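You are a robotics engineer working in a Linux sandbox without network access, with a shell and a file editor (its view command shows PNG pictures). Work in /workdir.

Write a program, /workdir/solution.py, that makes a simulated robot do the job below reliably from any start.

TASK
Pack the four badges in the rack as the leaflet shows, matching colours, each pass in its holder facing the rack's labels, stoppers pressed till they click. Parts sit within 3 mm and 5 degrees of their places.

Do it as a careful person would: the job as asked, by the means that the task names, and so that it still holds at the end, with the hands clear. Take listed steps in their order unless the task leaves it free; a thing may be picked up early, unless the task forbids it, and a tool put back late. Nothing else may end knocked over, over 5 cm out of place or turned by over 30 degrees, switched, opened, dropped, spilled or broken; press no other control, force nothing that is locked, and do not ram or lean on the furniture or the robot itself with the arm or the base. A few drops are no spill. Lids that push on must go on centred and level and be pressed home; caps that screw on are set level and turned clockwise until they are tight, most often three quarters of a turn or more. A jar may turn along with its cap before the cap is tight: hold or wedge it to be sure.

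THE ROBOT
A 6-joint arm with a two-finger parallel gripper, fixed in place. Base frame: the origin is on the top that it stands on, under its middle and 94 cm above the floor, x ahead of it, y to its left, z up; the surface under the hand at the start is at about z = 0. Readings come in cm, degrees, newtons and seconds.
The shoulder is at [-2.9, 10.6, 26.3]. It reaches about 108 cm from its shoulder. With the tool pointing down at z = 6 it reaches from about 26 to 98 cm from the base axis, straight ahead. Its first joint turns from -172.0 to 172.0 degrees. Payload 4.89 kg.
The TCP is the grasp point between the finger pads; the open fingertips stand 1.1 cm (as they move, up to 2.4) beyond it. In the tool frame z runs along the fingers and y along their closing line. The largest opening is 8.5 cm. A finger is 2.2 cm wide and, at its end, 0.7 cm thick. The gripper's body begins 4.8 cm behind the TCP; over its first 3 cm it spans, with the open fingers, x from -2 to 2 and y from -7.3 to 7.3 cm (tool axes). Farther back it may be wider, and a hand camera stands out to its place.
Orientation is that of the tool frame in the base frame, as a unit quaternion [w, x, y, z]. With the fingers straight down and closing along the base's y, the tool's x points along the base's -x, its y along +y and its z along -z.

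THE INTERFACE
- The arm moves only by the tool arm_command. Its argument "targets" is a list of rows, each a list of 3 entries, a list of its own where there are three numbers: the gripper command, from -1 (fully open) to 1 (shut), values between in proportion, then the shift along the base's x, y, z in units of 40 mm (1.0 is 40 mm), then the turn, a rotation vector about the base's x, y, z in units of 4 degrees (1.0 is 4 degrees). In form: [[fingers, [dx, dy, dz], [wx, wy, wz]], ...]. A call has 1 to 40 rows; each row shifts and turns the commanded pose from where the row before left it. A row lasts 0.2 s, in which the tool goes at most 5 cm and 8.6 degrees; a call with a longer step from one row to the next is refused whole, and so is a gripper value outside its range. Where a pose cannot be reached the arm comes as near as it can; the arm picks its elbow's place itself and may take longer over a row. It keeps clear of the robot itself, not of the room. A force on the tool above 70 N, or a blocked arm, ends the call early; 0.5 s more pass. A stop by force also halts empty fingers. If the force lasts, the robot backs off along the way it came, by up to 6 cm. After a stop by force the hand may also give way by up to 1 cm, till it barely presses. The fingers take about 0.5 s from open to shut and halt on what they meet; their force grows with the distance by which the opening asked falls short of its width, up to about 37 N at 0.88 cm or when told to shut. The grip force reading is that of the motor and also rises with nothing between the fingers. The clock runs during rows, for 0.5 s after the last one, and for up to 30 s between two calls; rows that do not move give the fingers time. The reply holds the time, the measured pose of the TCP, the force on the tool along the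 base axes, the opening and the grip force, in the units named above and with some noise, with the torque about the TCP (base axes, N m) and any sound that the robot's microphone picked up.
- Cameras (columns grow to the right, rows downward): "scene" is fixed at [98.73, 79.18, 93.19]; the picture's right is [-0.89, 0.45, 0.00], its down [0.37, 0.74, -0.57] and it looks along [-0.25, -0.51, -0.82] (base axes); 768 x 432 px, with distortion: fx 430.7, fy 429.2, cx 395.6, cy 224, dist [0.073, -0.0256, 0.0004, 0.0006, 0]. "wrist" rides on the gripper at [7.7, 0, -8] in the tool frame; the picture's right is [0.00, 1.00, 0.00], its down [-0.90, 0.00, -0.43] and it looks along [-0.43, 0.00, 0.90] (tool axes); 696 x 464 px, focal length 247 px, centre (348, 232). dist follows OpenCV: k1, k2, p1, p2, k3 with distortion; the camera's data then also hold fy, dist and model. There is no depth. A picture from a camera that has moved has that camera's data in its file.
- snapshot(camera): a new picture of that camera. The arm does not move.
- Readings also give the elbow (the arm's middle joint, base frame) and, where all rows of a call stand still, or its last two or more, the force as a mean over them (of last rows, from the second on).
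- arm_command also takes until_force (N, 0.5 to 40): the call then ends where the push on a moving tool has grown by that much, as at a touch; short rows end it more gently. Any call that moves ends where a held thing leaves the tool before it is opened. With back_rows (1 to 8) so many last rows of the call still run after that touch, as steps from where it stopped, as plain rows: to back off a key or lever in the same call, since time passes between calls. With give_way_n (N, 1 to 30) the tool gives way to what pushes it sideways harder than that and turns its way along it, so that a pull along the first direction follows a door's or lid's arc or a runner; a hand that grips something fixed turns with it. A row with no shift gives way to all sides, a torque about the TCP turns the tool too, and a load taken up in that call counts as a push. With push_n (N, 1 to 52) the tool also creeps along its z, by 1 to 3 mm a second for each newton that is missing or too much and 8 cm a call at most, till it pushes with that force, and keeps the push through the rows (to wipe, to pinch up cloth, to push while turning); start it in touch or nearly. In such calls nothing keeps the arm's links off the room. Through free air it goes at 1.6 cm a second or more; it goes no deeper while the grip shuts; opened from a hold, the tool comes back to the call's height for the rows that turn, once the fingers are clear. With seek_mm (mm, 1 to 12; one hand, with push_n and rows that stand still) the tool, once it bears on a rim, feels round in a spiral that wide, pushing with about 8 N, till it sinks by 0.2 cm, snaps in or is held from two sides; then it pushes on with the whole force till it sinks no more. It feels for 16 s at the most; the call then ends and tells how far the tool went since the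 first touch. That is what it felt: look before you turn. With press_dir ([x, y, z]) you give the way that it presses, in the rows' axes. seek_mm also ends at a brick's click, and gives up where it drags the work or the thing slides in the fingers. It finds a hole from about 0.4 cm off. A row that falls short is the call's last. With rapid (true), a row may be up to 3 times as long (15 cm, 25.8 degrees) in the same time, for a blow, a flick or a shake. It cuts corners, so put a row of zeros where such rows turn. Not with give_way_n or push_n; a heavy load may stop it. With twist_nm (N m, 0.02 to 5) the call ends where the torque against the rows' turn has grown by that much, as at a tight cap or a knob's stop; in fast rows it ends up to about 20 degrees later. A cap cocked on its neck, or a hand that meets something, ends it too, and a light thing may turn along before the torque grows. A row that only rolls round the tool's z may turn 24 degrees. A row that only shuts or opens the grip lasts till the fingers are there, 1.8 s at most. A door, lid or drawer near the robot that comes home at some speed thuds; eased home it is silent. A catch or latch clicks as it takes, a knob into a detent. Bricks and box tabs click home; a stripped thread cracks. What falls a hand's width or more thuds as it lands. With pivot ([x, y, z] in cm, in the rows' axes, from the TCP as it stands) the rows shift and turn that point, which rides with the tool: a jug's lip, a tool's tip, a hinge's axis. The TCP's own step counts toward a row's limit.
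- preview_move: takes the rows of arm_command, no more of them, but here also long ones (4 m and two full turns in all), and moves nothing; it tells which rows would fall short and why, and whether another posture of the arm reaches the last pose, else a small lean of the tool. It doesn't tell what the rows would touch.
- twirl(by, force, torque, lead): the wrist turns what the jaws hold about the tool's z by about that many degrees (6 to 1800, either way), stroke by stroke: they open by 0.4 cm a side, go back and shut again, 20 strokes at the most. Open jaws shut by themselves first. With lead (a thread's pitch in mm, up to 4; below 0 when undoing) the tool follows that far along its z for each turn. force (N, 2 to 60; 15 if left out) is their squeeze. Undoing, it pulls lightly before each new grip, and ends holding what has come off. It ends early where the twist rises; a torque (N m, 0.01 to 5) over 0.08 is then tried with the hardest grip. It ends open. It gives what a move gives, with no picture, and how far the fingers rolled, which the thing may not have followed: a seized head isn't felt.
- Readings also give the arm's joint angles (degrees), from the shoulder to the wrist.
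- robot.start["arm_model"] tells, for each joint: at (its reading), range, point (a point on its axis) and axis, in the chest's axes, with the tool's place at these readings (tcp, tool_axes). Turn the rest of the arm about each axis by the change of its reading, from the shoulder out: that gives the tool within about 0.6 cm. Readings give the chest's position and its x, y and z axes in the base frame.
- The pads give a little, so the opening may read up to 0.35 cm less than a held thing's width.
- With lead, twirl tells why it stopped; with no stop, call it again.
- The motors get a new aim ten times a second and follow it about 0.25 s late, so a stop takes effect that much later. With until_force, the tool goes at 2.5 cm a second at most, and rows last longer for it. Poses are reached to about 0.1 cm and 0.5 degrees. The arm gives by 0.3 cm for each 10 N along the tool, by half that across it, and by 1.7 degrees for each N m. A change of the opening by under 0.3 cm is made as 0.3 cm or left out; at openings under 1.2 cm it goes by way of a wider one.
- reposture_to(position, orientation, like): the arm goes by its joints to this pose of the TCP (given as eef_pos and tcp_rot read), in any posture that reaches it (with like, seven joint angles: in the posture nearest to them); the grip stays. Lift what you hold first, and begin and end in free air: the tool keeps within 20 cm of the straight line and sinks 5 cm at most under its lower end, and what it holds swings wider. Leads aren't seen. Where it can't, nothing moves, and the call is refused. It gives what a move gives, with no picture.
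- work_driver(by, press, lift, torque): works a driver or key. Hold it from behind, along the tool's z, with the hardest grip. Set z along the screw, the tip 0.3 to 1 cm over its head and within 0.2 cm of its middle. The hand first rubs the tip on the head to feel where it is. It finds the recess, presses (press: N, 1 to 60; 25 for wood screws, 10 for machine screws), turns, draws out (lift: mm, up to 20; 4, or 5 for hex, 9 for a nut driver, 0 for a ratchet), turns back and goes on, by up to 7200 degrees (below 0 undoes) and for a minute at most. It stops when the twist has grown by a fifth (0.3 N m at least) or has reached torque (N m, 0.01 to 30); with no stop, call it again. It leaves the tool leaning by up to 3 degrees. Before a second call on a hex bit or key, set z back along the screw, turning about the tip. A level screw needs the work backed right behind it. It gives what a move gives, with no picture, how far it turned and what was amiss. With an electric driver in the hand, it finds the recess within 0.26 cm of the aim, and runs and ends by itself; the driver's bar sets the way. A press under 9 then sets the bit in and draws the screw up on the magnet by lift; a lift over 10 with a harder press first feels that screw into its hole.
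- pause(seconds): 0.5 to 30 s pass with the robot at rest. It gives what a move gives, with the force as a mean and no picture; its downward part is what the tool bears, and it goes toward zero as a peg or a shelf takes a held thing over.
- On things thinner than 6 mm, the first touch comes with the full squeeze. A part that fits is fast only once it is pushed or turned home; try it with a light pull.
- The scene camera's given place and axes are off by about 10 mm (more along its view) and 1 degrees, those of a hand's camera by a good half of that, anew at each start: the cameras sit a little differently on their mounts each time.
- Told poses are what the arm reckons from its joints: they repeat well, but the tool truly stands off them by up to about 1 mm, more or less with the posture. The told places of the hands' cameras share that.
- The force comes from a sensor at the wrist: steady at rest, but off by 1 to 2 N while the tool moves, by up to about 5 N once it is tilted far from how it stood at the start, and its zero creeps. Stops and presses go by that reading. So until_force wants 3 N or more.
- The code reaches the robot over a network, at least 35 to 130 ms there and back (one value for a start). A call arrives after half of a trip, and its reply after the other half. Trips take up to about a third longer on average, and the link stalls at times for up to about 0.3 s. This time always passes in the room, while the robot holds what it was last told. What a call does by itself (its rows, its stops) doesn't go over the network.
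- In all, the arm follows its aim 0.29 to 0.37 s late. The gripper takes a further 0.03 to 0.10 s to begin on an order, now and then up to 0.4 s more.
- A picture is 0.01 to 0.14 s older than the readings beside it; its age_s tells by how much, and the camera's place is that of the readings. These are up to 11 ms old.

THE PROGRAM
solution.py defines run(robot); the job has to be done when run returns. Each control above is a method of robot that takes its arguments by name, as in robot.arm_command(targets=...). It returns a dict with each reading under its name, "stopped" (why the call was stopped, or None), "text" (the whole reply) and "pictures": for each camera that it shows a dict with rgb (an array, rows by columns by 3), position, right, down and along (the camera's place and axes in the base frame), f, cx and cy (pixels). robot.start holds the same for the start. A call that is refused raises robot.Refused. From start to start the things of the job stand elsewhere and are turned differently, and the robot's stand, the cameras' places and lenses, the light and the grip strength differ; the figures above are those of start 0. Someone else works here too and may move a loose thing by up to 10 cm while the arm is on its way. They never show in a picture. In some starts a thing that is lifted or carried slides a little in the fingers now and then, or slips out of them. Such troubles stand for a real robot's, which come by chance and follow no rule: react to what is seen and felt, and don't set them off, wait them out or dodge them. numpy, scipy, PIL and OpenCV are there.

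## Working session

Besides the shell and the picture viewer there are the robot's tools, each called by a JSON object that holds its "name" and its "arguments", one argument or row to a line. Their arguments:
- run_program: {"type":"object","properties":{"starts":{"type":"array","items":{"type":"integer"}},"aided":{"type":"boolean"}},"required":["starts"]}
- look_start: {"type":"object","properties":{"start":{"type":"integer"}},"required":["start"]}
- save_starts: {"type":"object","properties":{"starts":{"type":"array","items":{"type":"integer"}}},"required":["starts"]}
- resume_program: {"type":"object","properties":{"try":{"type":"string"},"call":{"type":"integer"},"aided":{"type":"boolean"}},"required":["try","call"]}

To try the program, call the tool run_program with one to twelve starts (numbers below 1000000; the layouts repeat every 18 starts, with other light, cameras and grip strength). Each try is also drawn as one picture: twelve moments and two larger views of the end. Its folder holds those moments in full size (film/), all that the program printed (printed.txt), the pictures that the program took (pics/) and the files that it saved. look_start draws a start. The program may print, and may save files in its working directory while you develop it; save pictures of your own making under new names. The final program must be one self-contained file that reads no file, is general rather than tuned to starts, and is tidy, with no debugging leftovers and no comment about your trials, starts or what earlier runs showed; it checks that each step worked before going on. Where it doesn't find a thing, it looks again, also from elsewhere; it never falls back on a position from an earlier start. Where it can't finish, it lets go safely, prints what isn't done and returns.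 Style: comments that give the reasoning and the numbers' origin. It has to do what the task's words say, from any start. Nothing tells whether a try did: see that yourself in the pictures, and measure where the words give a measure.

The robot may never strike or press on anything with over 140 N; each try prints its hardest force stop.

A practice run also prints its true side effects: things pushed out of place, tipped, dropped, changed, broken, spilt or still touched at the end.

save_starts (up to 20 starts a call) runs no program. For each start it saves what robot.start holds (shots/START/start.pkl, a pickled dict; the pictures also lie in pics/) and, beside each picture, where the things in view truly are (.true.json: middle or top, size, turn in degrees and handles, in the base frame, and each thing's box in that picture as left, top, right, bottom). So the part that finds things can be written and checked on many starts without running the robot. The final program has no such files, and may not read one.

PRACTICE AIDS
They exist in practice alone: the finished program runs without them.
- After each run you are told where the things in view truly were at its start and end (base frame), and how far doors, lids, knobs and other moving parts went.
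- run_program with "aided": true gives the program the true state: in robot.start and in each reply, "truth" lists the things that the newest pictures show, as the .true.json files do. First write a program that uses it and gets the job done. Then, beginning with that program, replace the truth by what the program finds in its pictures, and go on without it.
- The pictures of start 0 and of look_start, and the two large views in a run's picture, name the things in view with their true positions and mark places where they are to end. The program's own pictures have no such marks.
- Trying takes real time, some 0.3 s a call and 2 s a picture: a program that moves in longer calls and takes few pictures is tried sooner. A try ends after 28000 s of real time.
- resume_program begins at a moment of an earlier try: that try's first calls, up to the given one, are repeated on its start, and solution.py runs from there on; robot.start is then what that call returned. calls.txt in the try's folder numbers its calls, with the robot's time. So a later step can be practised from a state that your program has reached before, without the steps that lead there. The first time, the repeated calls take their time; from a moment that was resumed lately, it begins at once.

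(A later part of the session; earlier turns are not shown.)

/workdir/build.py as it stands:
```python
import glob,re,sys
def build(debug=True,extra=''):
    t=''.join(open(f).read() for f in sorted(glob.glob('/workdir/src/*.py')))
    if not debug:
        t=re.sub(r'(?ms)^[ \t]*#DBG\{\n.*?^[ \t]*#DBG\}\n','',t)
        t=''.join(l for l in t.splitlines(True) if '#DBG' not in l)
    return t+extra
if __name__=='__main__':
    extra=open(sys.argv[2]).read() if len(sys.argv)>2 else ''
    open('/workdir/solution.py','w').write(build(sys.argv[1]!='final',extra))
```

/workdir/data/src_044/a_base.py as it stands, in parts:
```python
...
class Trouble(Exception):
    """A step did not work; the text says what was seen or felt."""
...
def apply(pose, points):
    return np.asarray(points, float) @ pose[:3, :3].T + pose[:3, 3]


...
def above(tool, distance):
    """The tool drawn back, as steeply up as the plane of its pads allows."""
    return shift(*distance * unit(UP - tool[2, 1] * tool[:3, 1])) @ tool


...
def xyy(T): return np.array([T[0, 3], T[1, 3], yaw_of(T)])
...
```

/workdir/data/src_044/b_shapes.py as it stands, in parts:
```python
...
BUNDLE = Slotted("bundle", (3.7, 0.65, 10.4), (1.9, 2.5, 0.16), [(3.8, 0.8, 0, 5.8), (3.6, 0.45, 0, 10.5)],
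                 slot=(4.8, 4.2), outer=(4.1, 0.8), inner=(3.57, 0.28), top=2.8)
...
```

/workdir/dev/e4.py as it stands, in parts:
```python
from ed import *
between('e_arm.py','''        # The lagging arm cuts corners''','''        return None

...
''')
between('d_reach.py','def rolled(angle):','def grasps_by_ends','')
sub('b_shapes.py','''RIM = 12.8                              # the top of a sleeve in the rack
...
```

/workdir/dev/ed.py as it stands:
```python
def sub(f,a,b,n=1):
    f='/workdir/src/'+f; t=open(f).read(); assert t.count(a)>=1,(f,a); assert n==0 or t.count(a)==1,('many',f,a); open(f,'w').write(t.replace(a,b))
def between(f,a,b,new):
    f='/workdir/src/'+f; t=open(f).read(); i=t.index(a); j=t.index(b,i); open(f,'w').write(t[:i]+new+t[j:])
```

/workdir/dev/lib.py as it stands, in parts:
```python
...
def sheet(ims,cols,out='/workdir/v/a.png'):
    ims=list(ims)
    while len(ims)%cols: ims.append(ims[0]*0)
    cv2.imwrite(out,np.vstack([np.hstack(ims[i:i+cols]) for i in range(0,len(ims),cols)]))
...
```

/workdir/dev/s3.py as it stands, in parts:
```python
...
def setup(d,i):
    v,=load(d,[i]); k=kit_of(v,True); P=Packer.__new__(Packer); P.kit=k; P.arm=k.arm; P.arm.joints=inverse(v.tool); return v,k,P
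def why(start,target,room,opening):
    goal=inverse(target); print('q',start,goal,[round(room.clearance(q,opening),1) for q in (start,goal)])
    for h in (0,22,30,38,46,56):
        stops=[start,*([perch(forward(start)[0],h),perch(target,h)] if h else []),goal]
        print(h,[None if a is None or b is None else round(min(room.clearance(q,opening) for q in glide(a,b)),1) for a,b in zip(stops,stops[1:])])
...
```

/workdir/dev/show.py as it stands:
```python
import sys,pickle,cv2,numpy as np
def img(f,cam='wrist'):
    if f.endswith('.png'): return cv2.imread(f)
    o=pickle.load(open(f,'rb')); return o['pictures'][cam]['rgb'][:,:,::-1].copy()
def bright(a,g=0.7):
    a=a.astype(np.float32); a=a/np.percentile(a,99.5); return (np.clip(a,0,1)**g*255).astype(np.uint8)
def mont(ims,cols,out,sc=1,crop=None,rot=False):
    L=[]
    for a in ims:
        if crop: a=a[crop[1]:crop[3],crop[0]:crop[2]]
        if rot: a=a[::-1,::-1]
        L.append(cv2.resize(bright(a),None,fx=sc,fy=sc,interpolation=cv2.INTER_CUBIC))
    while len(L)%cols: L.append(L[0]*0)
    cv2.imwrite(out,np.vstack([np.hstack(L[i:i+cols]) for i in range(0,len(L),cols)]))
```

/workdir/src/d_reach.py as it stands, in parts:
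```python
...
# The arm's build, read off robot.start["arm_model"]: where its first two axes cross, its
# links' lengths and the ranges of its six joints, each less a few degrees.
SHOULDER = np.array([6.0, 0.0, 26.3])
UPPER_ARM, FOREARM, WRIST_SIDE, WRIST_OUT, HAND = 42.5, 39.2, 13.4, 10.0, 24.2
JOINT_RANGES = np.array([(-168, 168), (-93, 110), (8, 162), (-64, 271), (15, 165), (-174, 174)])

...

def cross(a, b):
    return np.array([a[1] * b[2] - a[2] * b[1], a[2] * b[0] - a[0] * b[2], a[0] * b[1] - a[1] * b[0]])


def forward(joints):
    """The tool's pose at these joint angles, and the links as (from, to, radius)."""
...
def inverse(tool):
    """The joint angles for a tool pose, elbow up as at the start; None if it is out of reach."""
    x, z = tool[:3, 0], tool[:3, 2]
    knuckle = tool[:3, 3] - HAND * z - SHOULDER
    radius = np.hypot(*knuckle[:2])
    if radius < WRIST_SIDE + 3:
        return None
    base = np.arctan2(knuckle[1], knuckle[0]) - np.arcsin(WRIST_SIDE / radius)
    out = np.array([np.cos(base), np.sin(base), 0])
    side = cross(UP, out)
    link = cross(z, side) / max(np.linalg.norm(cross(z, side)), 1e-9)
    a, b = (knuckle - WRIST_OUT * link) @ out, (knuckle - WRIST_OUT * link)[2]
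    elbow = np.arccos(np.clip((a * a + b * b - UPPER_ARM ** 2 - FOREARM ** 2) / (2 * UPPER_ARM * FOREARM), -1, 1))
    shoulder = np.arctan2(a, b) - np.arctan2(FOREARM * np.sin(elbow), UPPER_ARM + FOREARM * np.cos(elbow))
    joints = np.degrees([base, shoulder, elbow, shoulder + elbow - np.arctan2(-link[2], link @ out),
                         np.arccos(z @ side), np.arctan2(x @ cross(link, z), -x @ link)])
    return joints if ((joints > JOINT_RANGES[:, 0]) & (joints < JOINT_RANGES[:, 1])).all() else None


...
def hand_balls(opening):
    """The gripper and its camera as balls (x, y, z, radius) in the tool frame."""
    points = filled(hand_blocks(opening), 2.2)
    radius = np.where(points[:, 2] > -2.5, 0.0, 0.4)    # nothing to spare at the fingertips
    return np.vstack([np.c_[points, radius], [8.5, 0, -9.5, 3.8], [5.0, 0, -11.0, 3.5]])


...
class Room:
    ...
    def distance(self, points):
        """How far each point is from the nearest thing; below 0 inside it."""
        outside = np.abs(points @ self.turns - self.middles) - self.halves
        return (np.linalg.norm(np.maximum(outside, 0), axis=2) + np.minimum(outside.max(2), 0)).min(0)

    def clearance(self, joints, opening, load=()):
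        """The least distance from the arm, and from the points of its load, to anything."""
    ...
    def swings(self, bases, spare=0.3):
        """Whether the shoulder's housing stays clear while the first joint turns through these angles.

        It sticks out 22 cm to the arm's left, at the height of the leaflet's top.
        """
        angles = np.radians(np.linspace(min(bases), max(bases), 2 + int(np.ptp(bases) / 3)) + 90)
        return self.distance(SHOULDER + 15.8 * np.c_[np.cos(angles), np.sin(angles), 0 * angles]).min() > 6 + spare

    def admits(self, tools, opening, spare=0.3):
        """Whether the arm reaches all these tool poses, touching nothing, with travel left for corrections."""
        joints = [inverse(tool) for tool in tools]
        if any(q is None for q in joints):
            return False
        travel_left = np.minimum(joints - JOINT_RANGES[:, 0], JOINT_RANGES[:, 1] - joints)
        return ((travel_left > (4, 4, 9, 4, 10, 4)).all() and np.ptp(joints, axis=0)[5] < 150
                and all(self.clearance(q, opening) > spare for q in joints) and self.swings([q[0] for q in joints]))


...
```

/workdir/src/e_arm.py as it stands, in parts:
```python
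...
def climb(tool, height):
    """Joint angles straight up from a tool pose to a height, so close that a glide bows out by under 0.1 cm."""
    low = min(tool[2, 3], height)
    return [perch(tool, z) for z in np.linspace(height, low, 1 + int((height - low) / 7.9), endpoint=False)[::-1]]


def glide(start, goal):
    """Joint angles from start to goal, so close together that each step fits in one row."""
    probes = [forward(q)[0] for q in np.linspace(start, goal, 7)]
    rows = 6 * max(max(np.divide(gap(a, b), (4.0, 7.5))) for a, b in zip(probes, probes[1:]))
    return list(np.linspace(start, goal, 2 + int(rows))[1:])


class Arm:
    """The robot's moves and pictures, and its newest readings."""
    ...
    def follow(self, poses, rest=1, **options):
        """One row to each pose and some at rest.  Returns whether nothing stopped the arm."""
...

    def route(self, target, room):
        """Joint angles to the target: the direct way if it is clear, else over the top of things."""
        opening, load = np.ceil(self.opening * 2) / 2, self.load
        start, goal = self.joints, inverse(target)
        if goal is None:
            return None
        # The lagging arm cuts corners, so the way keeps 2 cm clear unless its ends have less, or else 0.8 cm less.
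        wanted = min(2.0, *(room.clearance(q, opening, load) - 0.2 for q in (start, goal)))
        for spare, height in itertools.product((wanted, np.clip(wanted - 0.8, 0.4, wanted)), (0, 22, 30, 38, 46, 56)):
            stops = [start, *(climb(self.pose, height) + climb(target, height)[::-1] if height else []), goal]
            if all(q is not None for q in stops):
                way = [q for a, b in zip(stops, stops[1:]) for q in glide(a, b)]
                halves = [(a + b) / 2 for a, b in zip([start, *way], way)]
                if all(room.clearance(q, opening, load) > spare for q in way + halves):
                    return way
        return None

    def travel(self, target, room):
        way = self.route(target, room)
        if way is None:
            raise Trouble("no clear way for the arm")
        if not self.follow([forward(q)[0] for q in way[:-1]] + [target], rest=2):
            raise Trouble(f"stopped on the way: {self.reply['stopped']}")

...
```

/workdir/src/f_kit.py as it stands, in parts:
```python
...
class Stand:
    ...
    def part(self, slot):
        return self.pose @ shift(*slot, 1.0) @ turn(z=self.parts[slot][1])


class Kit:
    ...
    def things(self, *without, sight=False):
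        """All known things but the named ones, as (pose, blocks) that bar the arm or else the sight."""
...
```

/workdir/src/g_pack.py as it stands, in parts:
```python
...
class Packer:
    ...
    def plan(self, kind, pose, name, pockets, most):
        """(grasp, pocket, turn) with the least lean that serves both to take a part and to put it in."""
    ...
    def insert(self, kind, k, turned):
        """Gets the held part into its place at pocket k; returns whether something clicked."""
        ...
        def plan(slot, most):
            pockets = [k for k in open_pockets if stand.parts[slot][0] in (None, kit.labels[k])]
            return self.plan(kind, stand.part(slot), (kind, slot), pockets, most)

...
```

```bash
cd /workdir; grep -v "lag\|foot" runs/052_start130/log.txt | grep -n "study\|look 3[0-4]\|== take\|setback\|leaflet" | cut -c1-200 | head -24; cd dev; cat > t1.py <<'EOF'
from s3 import *
v,k,P=setup('052_start130',34)
print(xyy(k.leaflet), xyy(k.rack))
st=k.stands[BUNDLE]; slot=(4.8,-4.2)
ch=P.plan(BUNDLE,st.part(slot),(BUNDLE,slot),[3],30); g=ch[0]
T=above(st.part(slot)@g,BUNDLE.hold.depth+3)
print(v.tool.round(2), T.round(2))
room=k.room()
why(inverse(v.tool),T,room,BUNDLE.hold.opening)
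def parts(q,opening=2.5):
    tool,links=forward(q)
    hb=hand_balls(opening); pts=apply(tool,hb[:,:3])
    col=(np.linalg.norm(pts - pts.clip([*SHOULDER[:2], 0], SHOULDER), axis=1) - 8-hb[:,3]).min()
    return [round((room.distance(pts)-hb[:,3]).min(),1),round(col,1)]+[round((room.distance(np.linspace(a,b,20))-r).min(),1) for a,b,r in links]
s=inverse(v.tool); g=inverse(T)
for q in glide(s,g)[::3]: print(q.round(), parts(q))
for h in (22,30,38): print(h,[None if q is None else q.round() for q in climb(v.tool,h)+climb(T,h)[::-1]])
EOF
python t1.py
```

```text
21:leaflet [47.34, -47.33, -0.98] [0.87, 0.36, 0.34, 0.15, 0.16, 0.26, 0.2, 0.31, 0.28, 0.29]
50:look 14 study sleeve [81.93, -6.09, 24.08]
52:look 15 study sleeve [88.73, -25.58, 24.08]
58:== take sleeve (5.3, 3.8) (None, 0) pocket 0 lean 0.0
86:== take sleeve (5.3, -3.8) (None, 0) pocket 1 lean 0.0
114:== take sleeve (-5.3, 3.8) (None, 0) pocket 2 lean 0.0
142:== take sleeve (-5.3, -3.8) (None, 0) pocket 3 lean 0.0
155:look 30 over pocket [29.31, -19.88, 26.34]
168:look 31 placed sleeve [29.35, -19.94, 18.22]
171:look 32 study bundle [8.52, -21.25, 21.54]
173:look 33 study bundle [7.07, -30.57, 30.48]
181:== take bundle (4.8, -4.2) ('green', 180) pocket 3 lean 10.0
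183:! setback no clear way for the arm
184:look 34 setback [7.07, -30.56, 30.47]
186:== take bundle (4.8, -4.2) ('green', 180) pocket 3 lean 10.0
188:! setback no clear way for the arm
189:look 35 setback [7.07, -30.56, 30.47]
191:== take bundle (4.8, -4.2) ('green', 180) pocket 3 lean 10.0
193:! setback no clear way for the arm
194:look 36 setback [7.07, -30.56, 30.47]
196:== take bundle (4.8, -4.2) ('green', 180) pocket 3 lean 10.0
198:! setback no clear way for the arm
199:look 37 setback [7.07, -30.56, 30.47]
201:== take bundle (4.8, -4.2) ('green', 180) pocket 3 lean 10.0
[ 47.23 -47.33  -1.02] [ 44.9  -19.95  -0.2 ]
[[  1.    -0.     0.06   7.01]
 [  0.02  -0.94  -0.33 -30.51]
 [  0.06   0.33  -0.94  30.52]
 [  0.     0.     0.     1.  ]] [[  0.95  -0.25  -0.17   8.8 ]
 [ -0.25  -0.97   0.04 -29.86]
 [ -0.17   0.    -0.98  16.96]
 [  0.     0.     0.     1.  ]]
q [-127.6   -45.96  143.12  110.7    75.6    53.57] [-102.51  -13.52  146.59  132.68   99.99   92.2 ] [np.float64(2.5), np.float64(0.7)]
0 [np.float64(-1.3)]
22 [np.float64(2.5), np.float64(-1.0), np.float64(0.6)]
30 [np.float64(2.5), np.float64(-0.7), np.float64(0.5)]
38 [np.float64(2.3), np.float64(-0.7), np.float64(0.2)]
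46 [np.float64(1.8), np.float64(-0.8), np.float64(-0.1)]
56 [np.float64(0.9), np.float64(-0.8), np.float64(-0.1)]
[-123.  -39.  144.  115.   80.   61.] [np.float64(6.7), np.float64(15.4), np.float64(11.6), np.float64(34.7), np.float64(36.1), np.float64(0.6), np.float64(-0.1), np.float64(6.8), np.float64(6.5)]
[-108.  -20.  146.  128.   95.   84.] [np.float64(5.7), np.float64(15.5), np.float64(11.9), np.float64(23.4), np.float64(23.4), np.float64(0.9), np.float64(-0.4), np.float64(12.6), np.float64(12.1)]
22 [array([-128.,  -46.,  143.,  111.,   76.,   54.]), array([-103.,  -21.,  142.,  121.,  100.,   92.])]
30 [array([-128.,  -46.,  143.,  111.,   76.,   54.]), array([-103.,  -27.,  132.,  105.,  100.,   92.]), array([-103.,  -22.,  140.,  117.,  100.,   92.])]
38 [array([-128.,  -46.,  132.,   99.,   76.,   54.]), array([-103.,  -29.,  121.,   92.,  100.,   92.]), array([-103.,  -27.,  131.,  103.,  100.,   92.]), array([-103.,  -23.,  139.,  116.,  100.,   92.])]
```

```bash
cd /workdir/dev; cat > e_tmp.py <<'EOF'
from ed import *
between('e_arm.py', "    def route(self, target, room):", "        if not self.follow([forward(q)[0] for q in way[:-1]]", '''    def route(self, target, room, bow=(0, 0, 0)):
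        """Joint angles to the target: the direct way if it is clear, else over the top of things.

        Halfway, the first three joints stand off that way by bow, while the hand keeps its lean.
        """
        opening, load = np.ceil(self.opening * 2) / 2, self.load
        start, goal = self.joints, inverse(target)
        if goal is None:
            return None
        # The lagging arm cuts corners, so the way keeps 2 cm clear unless its ends have less, or else 0.8 cm less.
        wanted = min(2.0, *(room.clearance(q, opening, load) - 0.2 for q in (start, goal)))
        for spare, height in itertools.product((wanted, np.clip(wanted - 0.8, 0.4, wanted)), (0, 22, 30, 38, 46, 56)):
            up, down = (climb(tool, height) if height else [] for tool in (self.pose, target))
            stops = [start, *up, *down[::-1], goal]
            if any(bow) and all(q is not None for q in stops):
                middle = np.mean(stops[len(up):len(up) + 2], 0) + (*bow, bow[1] + bow[2], 0, 0)
                stops.insert(len(up) + 1, middle if in_range(middle) else None)
            if all(q is not None for q in stops):
                way = [q for a, b in zip(stops, stops[1:]) for q in glide(a, b)]
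                halves = [(a + b) / 2 for a, b in zip([start, *way], way)]
                if all(room.clearance(q, opening, load) > spare for q in way + halves):
                    return way
        return None

    def travel(self, target, room):
        ways = (self.route(target, room, bow) for bow in itertools.product((0, 15, -15), repeat=3))
        way = next(filter(None, ways), None)
        if way is None:
            raise Trouble("no clear way for the arm")
''')
sub('d_reach.py', """    return joints if ((joints > JOINT_RANGES[:, 0]) & (joints < JOINT_RANGES[:, 1])).all() else None
""", """    return joints if in_range(joints) else None
""")
sub('d_reach.py', """def cross(a, b):""", """def in_range(joints, spare=0):
    return ((joints - spare > JOINT_RANGES[:, 0]) & (joints + spare < JOINT_RANGES[:, 1])).all()


def cross(a, b):""")
sub('d_reach.py', """        if any(q is None for q in joints):
            return False
        travel_left = np.minimum(joints - JOINT_RANGES[:, 0], JOINT_RANGES[:, 1] - joints)
        return ((travel_left > (4, 4, 9, 4, 10, 4)).all() and np.ptp(joints, axis=0)[5] < 150
                and all(self.clearance(q, opening) > spare for q in joints) and self.swings([q[0] for q in joints]))
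""", """        return (all(q is not None and in_range(q, np.array([4, 4, 9, 4, 10, 4])) for q in joints)
                and np.ptp(joints, axis=0)[5] < 150 and all(self.clearance(q, opening) > spare for q in joints)
                and self.swings([q[0] for q in joints]))
""")
sub('d_reach.py', """# links' lengths and the ranges of its six joints, each less a few degrees.
""", """# links' lengths and the ranges of its six joints, each less a few degrees.  Turned farther
# right than the first range allows, the arm would be caught behind the robot's own mast.
""")
sub('d_reach.py', "JOINT_RANGES = np.array([(-168, 168)", "JOINT_RANGES = np.array([(-118, 168)")
EOF
python e_tmp.py; cat >> t1.py <<'EOF'
EOF
cat lib.py | head -20; cat > t1.py <<'EOF'
from s3 import *
v,k,P=setup('052_start130',34)
st=k.stands[BUNDLE]; slot=(4.8,-4.2)
ch=P.plan(BUNDLE,st.part(slot),(BUNDLE,slot),[3],30); g=ch[0]
T=above(st.part(slot)@g,BUNDLE.hold.depth+3)
room=k.room()
a=Arm.__new__(Arm)
x,y,z,w=Rotation.from_matrix(v.tool[:3,:3]).as_quat()
a.reply={'eef_pos':v.tool[:3,3],'tcp_rot':[w,x,y,z],'joint angles':[-127.6,-45.96,0,143.12,110.7,75.6,53.57],'width':2.5}; a.load=()
for bow in itertools.product((0,15,-15),repeat=3):
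    t=time.time(); w=a.route(T,room,bow); print(bow,w and len(w),round(time.time()-t,2),end='; ')
EOF
python t1.py; cd ..; grep -v "cmd\|lag\|foot" runs/052_start128/log.txt | grep -A70 "take pass" | tail -75 | cut -c1-230
```

```text
import sys,pickle,json,glob,time
sys.path.insert(0,'/workdir'); sys.path.insert(0,'/workdir/dev')
import build
exec(compile(build.build(),'sol','exec'))
from show import bright,mont,img
np.set_printoptions(precision=2,suppress=True,linewidth=200)
def start(s): return pickle.load(open(f'/workdir/shots/{s}/start.pkl','rb'))
def truth(s): return json.load(open(f'/workdir/shots/{s}/pics/000_scene.true.json'))['things']
def ldv(f,m,w=None):
    o=pickle.load(open(f,'rb')); return View(o['pictures']['wrist'],o.get('width',8.5) if w is None else w,m)
def draw(v,items,sc=2,crop=None,hiders=(),mask=False):
    im=cv2.resize(bright(v.rgb[:,:,::-1]),None,fx=sc,fy=sc,interpolation=cv2.INTER_CUBIC)
    for shape,pose in items:
        P=apply(pose,shape.points); P=P[v.shows(P,[(pose,shape.blocks),*hiders])]
        for q in (v.project(P)+0.5)*sc-0.5: cv2.circle(im,(int(round(q[0]*16)),int(round(q[1]*16))),14,(255,0,255),-1,cv2.LINE_AA,4)
    if mask:
        c,_=cv2.findContours(cv2.resize(v.free,None,fx=sc,fy=sc,interpolation=0),cv2.RETR_LIST,cv2.CHAIN_APPROX_SIMPLE); cv2.drawContours(im,c,-1,(0,255,0),1)
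    if crop: im=im[int(crop[1]*sc):int(crop[3]*sc),int(crop[0]*sc):int(crop[2]*sc)]
    return im
def sheet(ims,cols,out='/workdir/v/a.png'):
TRUE ('blue', 180) contractor pass off [-0.02, -0.18, 0.02] yaw 0.3 tilt 2 [1.0, 9.6]
TRUE ('orange', 180) visitor pass off [0.05, -0.27, 0.02] yaw 0.3 tilt 3 [1.0, 9.6]
look 136 hover [60.47, 41.14, 14.96]
TRUE to take visitor pass off [0.05, -0.27, 0.02] yaw 0.3 tilt 3 [1.0, 9.6]
look 137 gripped pass [60.58, 41.15, 10.23]
TRUE gripped visitor pass off [0.07, -0.02, 0.02] yaw 0.3 tilt 0 [1.0, 9.6]
look 138 over pocket [85.41, 27.91, 27.19]
TRUE carried visitor pass off [0.01, -0.02, -0.02] yaw -0.3 tilt 0 [17.9, 26.5]
check [-0.04, -0.06, -0.07] 0.78 0.68
   pressed 12.29 None
look 139 placed pass [85.35, 27.95, 20.38]
TRUE placed False visitor pass off [-0.05, 0.03, 0.02] yaw -0.0 tilt 0 [1.9, 10.5]
== slide pass [1.94, 0.47, 0.0] (3.8, -3.0) lean 0.0
look 140 hover [60.56, 41.15, 8.64]
check [-0.05, -0.0, -0.09] 0.67 0.64
! slid [0.02, -0.05, -0.08] None
== take pass (-3.8, -3.0) ('blue', 180) pocket 2 lean 0.0
look 141 hover [64.6, 37.13, 14.95]
check [-0.0, 0.01, 0.13] 0.72 0.73
TRUE to take contractor pass off [-0.07, -0.03, 0.02] yaw -0.8 tilt 0 [1.0, 9.6]
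look 142 gripped pass [64.61, 37.15, 10.19]
TRUE gripped contractor pass off [-0.07, -0.02, 0.02] yaw 0.2 tilt 0 [1.0, 9.6]
look 143 over pocket [70.58, 42.68, 27.11]
TRUE carried contractor pass off [-0.04, -0.03, 0.01] yaw -0.1 tilt 0 [17.9, 26.5]
check [0.03, 0.02, 0.11] 0.68 0.67
   pressed 12.33 None
look 144 placed pass [70.67, 42.66, 20.26]
TRUE placed False contractor pass off [0.01, 0.09, 0.02] yaw -0.1 tilt 0 [1.9, 10.5]
look 145 track pass [73.2, 46.67, 27.79]
look 146 track pass [59.6, 50.15, 27.86]
look 147 track pass [49.7, 37.2, 27.84]
look 148 track pass [55.91, 22.14, 27.85]
look 149 track pass [72.05, 20.02, 27.86]
look 150 track pass [81.96, 32.96, 27.84]
  in slot? (3.8, -3.0) 0.24 0.73 0.49
  in slot? (3.8, 3.0) 0.14 0.11 0.23
  in slot? (-3.8, -3.0) 0.35 -0.86 0.49
  in slot? (-3.8, 3.0) 0.14 0.01 0.34
! tracked 6 0.65 [58.21, 36.58, 2.73] z [-0.58, -0.69, 0.43] y [0.22, 0.38, 0.9]
TRUE tracked staff pass off [0.07, 0.09, -0.03] yaw -2.0 tilt 65 [1.0, 4.7]
look 151 track pass [63.86, 49.14, 16.73]
look 152 track pass [59.81, 49.65, 16.69]
look 153 track pass [52.55, 23.94, 16.72]
look 154 track pass [71.72, 29.78, 16.68]
! tracked 10 0.58 [58.2, 36.6, 2.75] z [-0.57, -0.69, 0.44] y [0.24, 0.37, 0.9]
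TRUE tracked staff pass off [0.08, 0.07, -0.04] yaw -1.6 tilt 65 [1.0, 4.7]
! tracked 0 0 [0,0,0] z [-0.57, -0.69, 0.44]
TRUE tracked staff pass off [0.08, 0.07, -0.04] yaw -1.6 tilt 65 [1.0, 4.7]
! picks 0
look 155 track pass [67.5, 49.24, 27.83]
look 156 track pass [51.92, 51.03, 27.86]
look 157 track pass [42.58, 38.29, 27.82]
look 158 track pass [48.91, 23.84, 27.81]
look 159 track pass [64.56, 22.17, 27.86]
look 160 track pass [73.89, 34.92, 27.85]
  in slot? (3.8, -3.0) 0.25 -1.02 0.48
  in slot? (3.8, 3.0) 0.18 -0.69 0.46
  in slot? (-3.8, -3.0) 0.33 -0.34 0.75
  in slot? (-3.8, 3.0) 0.2 0.19 0.46
! tracked 6 0.86 [58.38, 36.47, 2.78] z [-0.6, -0.68, 0.43] y [0.29, 0.31, 0.9]
TRUE tracked staff pass off [-0.15, 0.04, -0.03] yaw 1.7 tilt 65 [1.0, 4.7]
look 161 track pass [64.08, 49.04, 16.73]
look 162 track pass [60.0, 49.53, 16.76]
look 163 track pass [52.71, 23.81, 16.72]
look 164 track pass [71.86, 29.65, 16.76]
! tracked 10 0.95 [58.41, 36.48, 2.83] z [-0.6, -0.68, 0.43] y [0.29, 0.32, 0.9]
TRUE tracked staff pass off [-0.16, -0.02, -0.02] yaw 1.5 tilt 65 [1.0, 4.7]
! tracked 0 0 [0,0,0] z [-0.6, -0.68, 0.43]
TRUE tracked staff pass off [-0.16, -0.02, -0.02] yaw 1.5 tilt 65 [1.0, 4.7]
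! picks 0
TROUBLE a pass has fallen where it can't be found or gripped
look 165 trouble [71.85, 29.64, 16.76]
! truth [('staff pass', [58.3, 36.6, 2.8], 65)]
look 166 end [75.46, 36.59, 32.54]
cpu 262.235150713Traceback (most recent call last):
  File "/workdir/dev/t1.py", line 4, in <module>
    ch=P.plan(BUNDLE,st.part(slot),(BUNDLE,slot),[3],30); g=ch[0]
  File "sol", line 1668, in plan
TypeError: 'NoneType' object is not subscriptable
```

```bash
cd /workdir/dev; sed -i 's/^st=k.stands/P.arm.joints=np.zeros(6); st=k.stands/' t1.py; sed -i 's/^a=Arm.__new__/JOINT_RANGES[0,0]=-168; a=Arm.__new__/' t1.py; python t1.py; cd ..; echo; grep -v "cmd\|lag\|foot\|^look\|TRUE tracked\|in slot" runs/052_start128/log.txt | grep -A48 -m1 "take pass" | cut -c1-200
```

```text
(0, 0, 0) None 0.19; (0, 0, 15) None 0.29; (0, 0, -15) None 0.23; (0, 15, 0) None 0.13; (0, 15, 15) None 0.13; (0, 15, -15) None 0.13; (0, -15, 0) 29 0.09; (0, -15, 15) 24 0.04; (0, -15, -15) 32 0.12; (15, 0, 0) 27 0.06; (15, 0, 15) 24 0.05; (15, 0, -15) 32 0.09; (15, 15, 0) None 0.11; (15, 15, 15) None 0.12; (15, 15, -15) None 0.14; (15, -15, 0) 24 0.05; (15, -15, 15) 24 0.06; (15, -15, -15) 24 0.04; (-15, 0, 0) None 0.16; (-15, 0, 15) None 0.18; (-15, 0, -15) None 0.16; (-15, 15, 0) None 0.16; (-15, 15, 15) None 0.16; (-15, 15, -15) None 0.14; (-15, -15, 0) None 0.26; (-15, -15, 15) None 0.32; (-15, -15, -15) 45 0.34; 
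== take pass (3.8, 3.0) ('black', 180) pocket 1 lean 0.0
check [0.01, -0.01, -0.23] 0.77 0.74
TRUE to take staff pass off [0.03, -0.12, 0.02] yaw -0.4 tilt 2 [1.0, 9.6]
TRUE gripped staff pass off [0.03, 0.02, 0.02] yaw -0.3 tilt 0 [1.0, 9.6]
! hand 555.2 25.0 [-2.19, -4.24, -14.58] tilt 3 [1.0, 9.6] w 0.0 stopped in row 5: the held thing left the tool; the commanded pose is now the measured one 
! lost [69.93, 36.55, 24.81] [('staff pass', [61.9, 37.7, 5.2], 9)]
! tracked 6 0.23 [68.66, 25.61, 3.42] z [0.57, -0.31, -0.76] y [0.08, -0.9, 0.43]
! tracked 16 0.19 [68.49, 25.65, 3.44] z [0.61, -0.28, -0.74] y [0.06, -0.92, 0.39]
! tracked 11 0.23 [73.9, 34.05, 4.38] z [0.02, 0.16, -0.99] y [-0.71, -0.7, -0.13]
! tracked 11 0.4 [65.87, 35.09, 5.61] z [0.06, -0.04, -1.0] y [0.7, 0.71, 0.02]
! tracked 11 0.44 [65.82, 35.11, 5.45] z [0.08, -0.05, -1.0] y [0.7, 0.71, 0.02]
! tracked 0 0 [0,0,0] z [0.08, -0.05, -1.0]
! setback a part slipped out of the fingers
! truth [('staff pass', [61.9, 37.7, 5.2], 9)]
! picks 26
studied sleeve [97.88, 10.14, 115.96] 0.97 3
! onward 6 38
== take pass (-3.8, 3.0) ('green', 180) pocket 3 lean 0.0
check [-0.01, 0.05, 0.1] 0.67 0.68
TRUE to take press pass off [0.06, 0.15, 0.02] yaw -0.5 tilt 2 [1.0, 9.6]
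TRUE gripped press pass off [-0.02, -0.04, 0.02] yaw -0.5 tilt 0 [1.0, 9.6]
TRUE carried press pass off [-0.03, -0.06, -0.06] yaw 0.0 tilt 0 [18.0, 26.5]
check [-0.03, 0.04, -0.02] 0.75 0.73
   pressed 12.29 None
TRUE placed False press pass off [0.01, -0.0, 0.02] yaw -0.1 tilt 0 [1.9, 10.5]
== take pass (3.8, -3.0) ('orange', 180) pocket 0 lean 0.0
check [0.02, -0.03, -0.15] 0.94 0.93
TRUE to take visitor pass off [0.02, 0.2, 0.02] yaw -0.4 tilt 3 [1.0, 9.6]
! lost [59.75, 40.25, 14.98] [('staff pass', [61.9, 37.6, 5.2], 9)]
! setback the grip read 0.24 cm
! truth []
== take pass (3.8, -3.0) ('orange', 180) pocket 0 lean 0.0
check [-0.12, -0.09, -0.19] 0.9 0.48
studied pass [60.56, 35.58, 136.27] 0.88 2
TRUE ('blue', 180) contractor pass off [-0.04, 0.07, 0.02] yaw 0.7 tilt 2 [1.0, 9.6]
TRUE ('orange', 180) visitor pass off [-0.02, -0.11, 0.02] yaw -0.3 tilt 0 [1.0, 9.6]
TRUE to take visitor pass off [-0.02, -0.11, 0.02] yaw -0.3 tilt 0 [1.0, 9.6]
! lost [59.87, 40.37, 14.93] []
! setback the grip read 0.24 cm
! truth []
== take pass (3.8, -3.0) ('orange', 180) pocket 0 lean 0.0
check [-0.14, -0.04, 0.12] 0.9 0.4
studied pass [60.85, 35.77, 137.74] 0.89 2
TRUE ('blue', 180) contractor pass off [0.05, 0.13, 0.02] yaw 0.3 tilt 3 [1.0, 9.6]
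TRUE ('orange', 180) visitor pass off [0.06, -0.15, 0.02] yaw 0.3 tilt 1 [1.0, 9.6]
TRUE to take visitor pass off [0.06, -0.15, 0.02] yaw 0.3 tilt 1 [1.0, 9.6]
! lost [59.99, 40.53, 14.94] []
! setback the grip read 0.24 cm
! truth []
```

```bash
cd /workdir; cat src/b_shapes.py | sed -n 40,147p; cat src/dd_fallen.py
```

```text
            count = max(1, int(length / spacing))
            points += [start + (end - start) * (k + 1) / (count + 1) for k in range(count)]
            tangents += [(end - start) / length] * count
        self.points, self.tangents = np.array(points), np.array(tangents)
        self.blocks = np.array(blocks, float).reshape(-1, 2, 3)


# All sizes below were measured by fitting these outlines to calibrated close-ups of the kit.
POCKET_X = (15.6, 5.2, -5.2, -15.6)     # the rack's pockets, left to right as seen from its labels


def rack_shape():
    edges, blocks = outline(0, 0, 21.2, 3.2, 1.2), [block(0, 0, 21.2, 3.2, -1, 1.2)]
    for x in POCKET_X:
        edges += outline(x, 0, 4.9, 1.745, 4.0) + outline(x, 0, 4.25, 1.1, 3.75)
        blocks += walls(x, 0, (4.9, 1.745), (4.25, 1.1), 3.75)
    return Shape(edges, blocks)


def leaflet_shape():
    """The board's outline and its long printed lines."""
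    lines = [((-21, 0), (21, 0)), ((-21, 30), (21, 30)), ((-21, 0), (-21, 30)), ((21, 0), (21, 30)),
             ((-20, 26.8), (20, 26.8)), ((-20, 13.6), (20, 13.6)), ((-20, 7.35), (-6.4, 7.35)), ((-20, 5.3), (-6.4, 5.3))]
    return Shape([apply(LEAFLET_LEAN, [(x, 0, z) for x, z in line]) for line in lines], spacing=1.0)


def patch(half_x, y, z0, z1):
    """Level rows of points all over an upright rectangle on a thing's face."""
    x, z = np.meshgrid(np.linspace(-half_x, half_x, 12), np.linspace(z0, z1, 12))
    return np.dstack([x, np.full_like(x, y), z])


# How a thing is gripped: the height of its top, how far below that the fingertips go, the
# opening to come with, and the width that the gripper then reads.
Hold = collections.namedtuple("Hold", "top depth opening width")


class Kind:
    """One sort of part: its half width, half thickness and height, and how it is gripped."""

    def __init__(self, name, size, hold):
        self.name, self.size, self.hold = name, size, Hold(size[2], *hold)
        self.body = block(0, 0, *size[:2], 0, size[2])
        self.opaque = [self.body]       # the blocks that hide what lies behind it


class Slotted(Kind):
    """A sort of part that comes upright in a stand with four slots (all widths are halves)."""

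    def __init__(self, name, size, hold, opaque, slot, outer, inner, top):
        super().__init__(name, size, hold)
        self.top = top
        self.opaque = [block(0, 0, *b) for b in opaque]     # these allow for its leaning either way in its slot
        self.base = (slot[0] + outer[0] + 0.25, slot[1] + outer[1] + 0.85)
        self.slots = [(a * slot[0], b * slot[1]) for a in (-1, 1) for b in (-1, 1)]
        edges, blocks = outline(0, 0, *self.base, 1.0), [block(0, 0, *self.base, -1, 1.0)]
        for x, y in self.slots:
            edges += outline(x, y, *outer, top) + outline(x, y, *inner, top)
            blocks += walls(x, y, outer, inner, top)
        self.stand = Shape(edges, blocks)
        # The stand is pulled by an empty slot: by its outer wall if a finger fits in, else by both walls.
        thickness = outer[1] - inner[1] if inner[1] > 1 else 2 * outer[1]
        self.handle, self.handle_offset = Hold(top, 1.3, thickness + 1.8, thickness), outer[1] - thickness / 2


LEAFLET_LEAN = shift(z=0.62) @ turn(x=30.35)
RACK, LEAFLET = rack_shape(), leaflet_shape()
SLEEVE = Slotted("sleeve", (4.2, 1.05, 11.6), (2.6, 4.5, 2.1), [],
                 slot=(5.3, 3.8), outer=(4.8, 1.65), inner=(4.3, 1.15), top=2.8)
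BUNDLE = Slotted("bundle", (3.7, 0.65, 10.4), (1.9, 2.5, 0.16), [(3.8, 0.8, 0, 5.8), (3.6, 0.45, 0, 10.5)],
                 slot=(4.8, 4.2), outer=(4.1, 0.8), inner=(3.57, 0.28), top=2.8)
PASS = Slotted("pass", (2.7, 0.04, 8.56), (1.8, 2.5, 0.08), [(2.8, 0.15, 0, 4), (2.8, 0.35, 4, 8.6)],
               slot=(3.8, 3.0), outer=(3.3, 0.57), inner=(2.85, 0.12), top=3.2)
# A stopper is held by its head alone: fingertips lower than that would land on the sleeve's rim.
STOPPER = Kind("stopper", (4.2, 1.05, 1.7), (0.95, 4.0, 2.1))
STOPPER_HEAD = Shape(outline(0, 0, 4.2, 1.05, 1.7) + outline(0, 0, 4.2, 1.05, 0.6),
                     [block(0, 0, 4.2, 1.05, 0.6, 1.7)], 0.3)
STOPPER_RESTS = (0, 62, -62, 90, -90, 180)      # its rolls at rest: on the plug, on plug and head, on a side, on its top
SLEEVE_ENDS = Shape(outline(0, 0, 4.2, 1.05, 11.6) + outline(0, 0, 4.2, 1.05, 0.1), spacing=0.3)    # rim and floor
STEPS = [SLEEVE, BUNDLE, PASS, STOPPER]
# What shows of a part that has fallen: a sleeve's floor, rim and side seams; a holder's plate and
# the lanyard wound round it; a pass's outline; a stopper's head and the narrower plug under it.
FALLEN = {SLEEVE: Shape([edge for z in (0, 11.25, 11.6) for edge in outline(0, 0, 4.2, 1.05, z)]
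                        + face_outline(4.2, 0, 0.5, 11.1)[1::2] + face_outline(3.95, 0, 0.5, 11.1)[1::2]),
          BUNDLE: Shape(face_outline(3.5, -0.1, 0, 10.4)
                        + face_outline(3.6, 0.6, 2.8, 5.7) + face_outline(3.6, -0.6, 2.8, 5.7),
                        [block(0, -0.1, 3.5, 0.08, 0, 10.4), block(0, 0, 3.6, 0.6, 2.8, 5.7)]),
          PASS: Shape(face_outline(2.7, 0, 0, 8.56)),
          STOPPER: Shape(outline(0, 0, 4.2, 1.05, 1.7) + outline(0, 0, 4.2, 1.05, 0.6) + outline(0, 0, 3.97, 0.81, 0),
                         [block(0, 0, 4.2, 1.05, 0.6, 1.7), block(0, 0, 3.97, 0.81, 0, 0.6)], 0.3)}
# A lying part can only be gripped across its width, with the fingertips just off the table.
# That would buckle a pass.
ACROSS = {SLEEVE: Hold(1.05, 1.55, 8.5, 8.4), BUNDLE: Hold(0.65, 1.2, 8.5, 7.0), STOPPER: Hold(1.7, 1.4, 8.5, 8.4)}
RIM = 12.8                              # the top of a sleeve in the rack


def rolled(angle):
    """A stopper turned about its long middle line."""
    return shift(z=0.85) @ turn(x=angle) @ shift(z=-0.85)


def lowest(kind, pose):
    return apply(pose, FALLEN[kind].points)[:, 2].min()


def laid(place, angle):
    """A stopper that touches the table at a place, rolled by an angle."""
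    return raised(place @ rolled(angle), -lowest(STOPPER, rolled(angle)))

# ------------------------------------------------------------------- seeing a fallen part

def on_edges(views, points, tangents):
    """How well each point, of rows of them, lies on an edge along its tangent in all views: up to 1."""
    total = count = 0
    for view in views:
        uv = view.project(points)
        way = unit(view.project(points + 0.1 * tangents) - uv) @ (1, -1j)
        total = total - (sample(view.edges, uv) @ (1, 1j) * way ** 2).real
        count = count + sample(view.free, uv)
    return total / np.maximum(count, 2.5)       # two views can agree by chance


def slid_sleeve(view, pose):
    """The pose of a held sleeve if the view shows that it has slid from the given one, else None.

    The camera looks into its mouth and sees both rim and floor; the flat parts it sees only edge-on.
    """
    grip = shift(z=10)
    poses = np.array([pose @ shift(x, 0, z) @ grip @ turn(y=tilt) @ inv(grip) for x, z, tilt in itertools.product(
        np.arange(-1, 1.1, 0.1), np.arange(-2, 0.9, 0.2), np.arange(-14, 14.1, 0.7))])
    turns, across = poses[:, :3, :3].swapaxes(1, 2), np.abs(SLEEVE_ENDS.tangents[:, 1]) > 0.7
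    scores = on_edges([view], SLEEVE_ENDS.points[across] @ turns + poses[:, None, :3, 3],
                      SLEEVE_ENDS.tangents[across] @ turns).mean(1)
    fit = max((Fit([view], SLEEVE_ENDS, guess, (0.3, 0.05, 0.3, 0.5, 2, 0.5), (2, 2))
               for guess in [pose, *poses[np.argsort(-scores)[:10]]]), key=lambda fit: fit.support)
    # The fit is good to 0.25 cm sideways, 0.5 cm in height and 1.5 degrees.  A sleeve that has
    # only sunk by less than 1 cm goes in as it is, and it can't move out of the pads' plane.
    move, spin = step_between(np.eye(4), inv(pose) @ fit.pose)
    log('in hand', move, spin, round(fit.support, 2))  #DBG
    if fit.support > 0.8 and (abs(move[0]) > 0.4 or abs(move[2]) > 1 or abs(spin[1]) > 2):
        return pose @ shift(move[0], 0, move[2]) @ turn(y=spin[1])
    return None


def straight_edges(view, things):
    """The rays to both ends of each straight edge in a view, less the edges of the known things."""
    grey = np.uint8(np.clip(view.image.mean(2) * 15, 0, 255))
    lines = cv2.createLineSegmentDetector(quant=0.7).detect(grey)[0].reshape(-1, 2, 2)
    lines = lines[(np.linalg.norm(lines[:, 0] - lines[:, 1], axis=1) > 12) & sample(view.free, lines).all(1)]
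    rays = np.dstack([(lines - view.centre) / view.f, np.ones((len(lines), 2))]) @ view.camera[:3, :3].T
    eye = view.camera[:3, 3]
    for pose, blocks in things:
        normal = unit(np.cross(rays[:, 0], rays[:, 1]))
        known = ~view.in_sight(eye + 150 * rays.mean(1), [(pose, np.add(blocks, [[-0.5], [0.5]]))])
        known &= np.abs(normal @ pose[:3, :3]).min(1) < 0.04
        if len(blocks) > 4:             # the rack and the stands are modelled edge for edge
            corners = unit(apply(pose, [corners_of(*b) for b in blocks]) - eye)
            known &= ((np.abs(corners @ normal.T) < 0.008).sum(1) > 1).any(0)
        rays = rays[~known]
    return rays


def distinct(rows, scores, room, spare, count):
    """Indices of the best rows of points that lie mostly clear of the known things, and apart."""
    kept = []
    for k in np.argsort(-scores):
        if (len(kept) < count and (room.distance(rows[k]) > spare).mean() > 0.6
                and all(np.linalg.norm((rows[k] - rows[other]).mean(0)) > 0.6 for other in kept)):
            kept.append(k)
    return kept


def loose_edges(views, things, centre, radius):
    """The ends, in space, of edges that many views agree on and that belong to no known thing."""
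    found = [np.zeros((0, 2, 3))]
    seen = [(view.camera[:3, 3], straight_edges(view, things)) for view in views]
    for (eye, rays), (other_eye, others) in itertools.permutations(seen, 2):
        # Each edge in one view is cut with the plane of each edge in the other.
        normal = unit(np.cross(others[:, 0], others[:, 1]))
        slant = np.einsum("aek,bk->abe", rays, normal) + 1e-12
        ends = eye + rays[:, None] * ((normal @ (other_eye - eye))[:, None] / slant)[..., None]
        middle, length = ends.mean(2), np.linalg.norm(ends[:, :, 0] - ends[:, :, 1], axis=2)
        overlap = np.einsum("abek,bk->abe", np.cross(others, (middle - other_eye)[:, :, None]), normal) * (1, -1) > 0
        sound = overlap & (np.abs(slant) > 0.1) & (ends[..., 2] > 0) & (ends[..., 2] < 15)
        found.append(ends[sound.all(2) & (length > 2.5) & (length < 12.5)
                          & (np.linalg.norm(middle - centre, axis=2) < radius)])
    ends = np.concatenate(found)[:30000]        # the most rows that OpenCV samples at once
    if not len(ends):
        return ends
    rows, way = np.linspace(ends[:, 0], ends[:, 1], 12, axis=1)[:, 1:-1], ends[:, 1:] - ends[:, :1]
    scores = on_edges(views, rows, unit(way)).mean(1) * np.linalg.norm(way, axis=(1, 2)) ** 0.25
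    return ends[distinct(rows, scores, Room(things), 0.1, 40)]


def guess_fallen(views, kind, things, centre, radius):
    """Likely poses of a part: it is laid against each loose edge and swung round it."""
    half_x, half_y, height = (3.5, 0, BUNDLE.size[2]) if kind is BUNDLE else kind.size
    end = upended(kind) if kind is STOPPER else np.eye(4)       # a stopper is as wide as that only at its top
    swings = np.array([turn(x=angle) @ corner @ end for angle in range(0, 360, 8)
                       for corner in (shift(half_x, half_y), shift(half_x, -half_y), turn(y=90) @ shift(half_x))])
    edges = loose_edges(views, things, centre, radius)
    poses = np.reshape([pose_of(a, [b - a, np.cross(UP, b - a), np.cross(b - a, np.cross(UP, b - a))]) @ swings
                        for a, b in [*edges, *edges[:, ::-1]]], (-1, 4, 4))
    if not len(poses):
        return []
    shape = Shape(face_outline(half_x, 0, 0, height)) if kind is BUNDLE else FALLEN[kind]
    turns, along = poses[:, :3, :3].swapaxes(1, 2), np.abs(shape.tangents[::2, 0]) > 0.7
    rows = shape.points[::2] @ turns + poses[:, None, :3, 3]
    hits = on_edges(views, rows, shape.tangents[::2] @ turns)
    resting = np.abs(rows[..., 2].min(1) - 2) < 2.5     # on the table, a stand or the rack's walls
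    scores = (hits[:, along].mean(1) + hits[:, ~along].mean(1)) * resting
    return [pose @ way for pose in poses[distinct(rows, scores, Room(things), -0.2, 25)]
            for way in (np.eye(4), upended(kind))]


def upended(kind):
    return shift(z=kind.size[2]) @ turn(y=180)


def resting_stopper(views, pose, hiders):
    """A stopper's edges are faint and alike, so a free fit may have it rolled the wrong way.  This
    gives the way of resting on the table that fits best, unless the free fit is clearly better."""
    level, shape = flat(*apply(pose, (0, 0, 0.85))[:2], yaw_of(pose)), FALLEN[STOPPER]
    fits = [Fit(views, shape, laid(level, angle), (0.3, 0.3, 0.3, 0, 3, 3), (4, 3, 2, 2), hiders)
            for angle in STOPPER_RESTS]
    best = max(fits, key=lambda fit: fit.support * (abs(lowest(STOPPER, fit.pose)) < 0.25))
    return best.pose if best.support > 0.85 * Fit(views, shape, pose, hiders=hiders).support else pose


def fit_fallen(views, kind, guesses, room, hiders, likeness):
    """(merit, pose) of the best fit in all six freedoms.  A fit loses merit for what is hidden
    of it, for reaching into other things or hanging in the air, and by likeness(pose), 0 to 1."""
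    shape, middle = FALLEN[kind], shift(z=kind.size[2] / 2)

    def judged(guess):
        fit = Fit(views, shape, guess, (1, 1, 1, 10, 10, 10), (4, 3, 2, 2), hiders)
        shown = sum(len(match.points) for match in fit.matches) / len(views) / len(shape.points)
        distance = room.distance(apply(fit.pose, shape.points))
        rests = (distance > -0.15).mean() * (distance.min() < 0.6)
        return fit.support * np.sqrt(shown) * rests * likeness(fit.pose), fit.pose

    fits = [judged(guess) for guess in guesses]
    # Edges side by side trap a fit, so the best ones start again from a little way off.
    for nudges in np.random.default_rng(0).normal(0, (0.25,) * 3 + (4,) * 3, (2, 5, 6)):
        fits += [judged(pose @ middle @ shift(*nudge[:3]) @ turn(*nudge[3:]) @ inv(middle))
                 for _, pose in sorted(fits, key=lambda fit: -fit[0])[:4] for nudge in nudges]
    return max(fits, key=lambda fit: fit[0], default=(0, None))
```

```bash
cd /workdir; for d in runs/0[345]*_start*; do f=$d/log.txt; [ -f $f ] || continue; n=$(grep -c "left the tool" $f); [ $n -gt 0 ] && { echo "$d $(tail -1 $d/printed.txt | cut -c1-30)"; grep -v "cmd\|lag" $f | grep -B12 "^! lost" | grep "== take\|^! lost" | cut -c1-130 | head -4; }; done 2>/dev/null | head -120
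```

```text
runs/031_start27 Setback: a part slipped out of
runs/032_start24 All four badges are packed.
runs/032_start28 Not done: badge 4 of 4 lacks i
runs/032_start33 All four badges are packed.
runs/032_start34 Not done: badge 4 of 4 lacks i
runs/037_start79 Not done: badge 4 of 4 lacks i
runs/038_start79 Not done: badge 4 of 4 lacks i
== take bundle (4.8, -4.2) ('green', 180) pocket 3 lean 25.0
! lost [65.07, 24.77, 30.28] [('green lanyar', [70.8, 30.2, 1.1], 80), ('sleeve stopp', [64.0, 31.4, 1.0], 13)]
! lost [93.22, 14.13, 10.3] []
== take pass (3.8, -3.0) ('orange', 180) pocket 0 lean 0.0
runs/040_start103 Not done: badge 4 of 4 lacks i
== take pass (-3.8, 3.0) ('green', 180) pocket 3 lean 15.0
! lost [68.8, 34.43, 17.79] []
runs/040_start107 All four badges are packed.
== take bundle (-4.8, -4.2) ('black', 180) pocket 1 lean 5.0
! lost [76.1, 54.53, 18.71] []
== take pass (-3.8, 3.0) ('green', 180) pocket 3 lean 0.0
! lost [63.33, 35.27, 16.16] []
runs/040_start85 All four badges are packed.
== take sleeve (-5.3, -3.8) (None, 0) pocket 0 lean 0.0
! lost [85.11, 13.97, 26.34] [('clear badge ', [84.1, -6.9, 4.5], 87)]
runs/044_start103 Not done: badge 4 of 4 lacks i
== take sleeve (-5.3, -3.8) (None, 0) pocket 1 lean 0.0
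! lost [70.45, -12.73, 18.75] []
== take bundle (-4.8, -4.2) ('black', 180) pocket 1 lean 25.0
! lost [82.81, 58.0, 23.21] [('black lanyar', [88.7, 58.1, 1.5], 108)]
runs/044_start114 Not done: badge 1 of 4 lacks i
== take stopper [50.69, 4.81, 87.57] pocket 2 lean 0.0
! lost [73.35, 24.0, 23.69] [('sleeve stopp', [59.1, 17.8, 0.9], 180)]
! lost [60.04, 17.6, 19.24] []
runs/044_start119 All four badges are packed.
== take bundle (4.8, -4.2) ('green', 180) pocket 3 lean 15.0
! lost [98.67, -17.73, 19.06] []
runs/052_start123 All four badges are packed.
== take bundle (4.8, -4.2) ('green', 180) pocket 3 lean 10.0
! lost [77.04, 58.46, 18.83] []
runs/052_start128 Not done: badge 4 of 4 lacks i
== take pass (3.8, 3.0) ('black', 180) pocket 1 lean 0.0
! lost [69.93, 36.55, 24.81] [('staff pass', [61.9, 37.7, 5.2], 9)]
== take pass (3.8, -3.0) ('orange', 180) pocket 0 lean 0.0
! lost [59.75, 40.25, 14.98] [('staff pass', [61.9, 37.6, 5.2], 9)]
```

```bash
cd /workdir/dev; cat > t2.py <<'EOF'
from lib import *
ims=[]
for n in (0,1,2,4,5,9,12,14,16):
    s=start(n); im=s['pictures']['scene']['rgb'][:,:,::-1].copy()
    cv2.putText(im,str(n),(10,30),0,1,(0,0,255),2); ims.append(cv2.resize(im,None,fx=0.8,fy=0.8,interpolation=cv2.INTER_AREA))
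sheet(ims,3)
EOF
python t2.py
```

```text
(no output)
```

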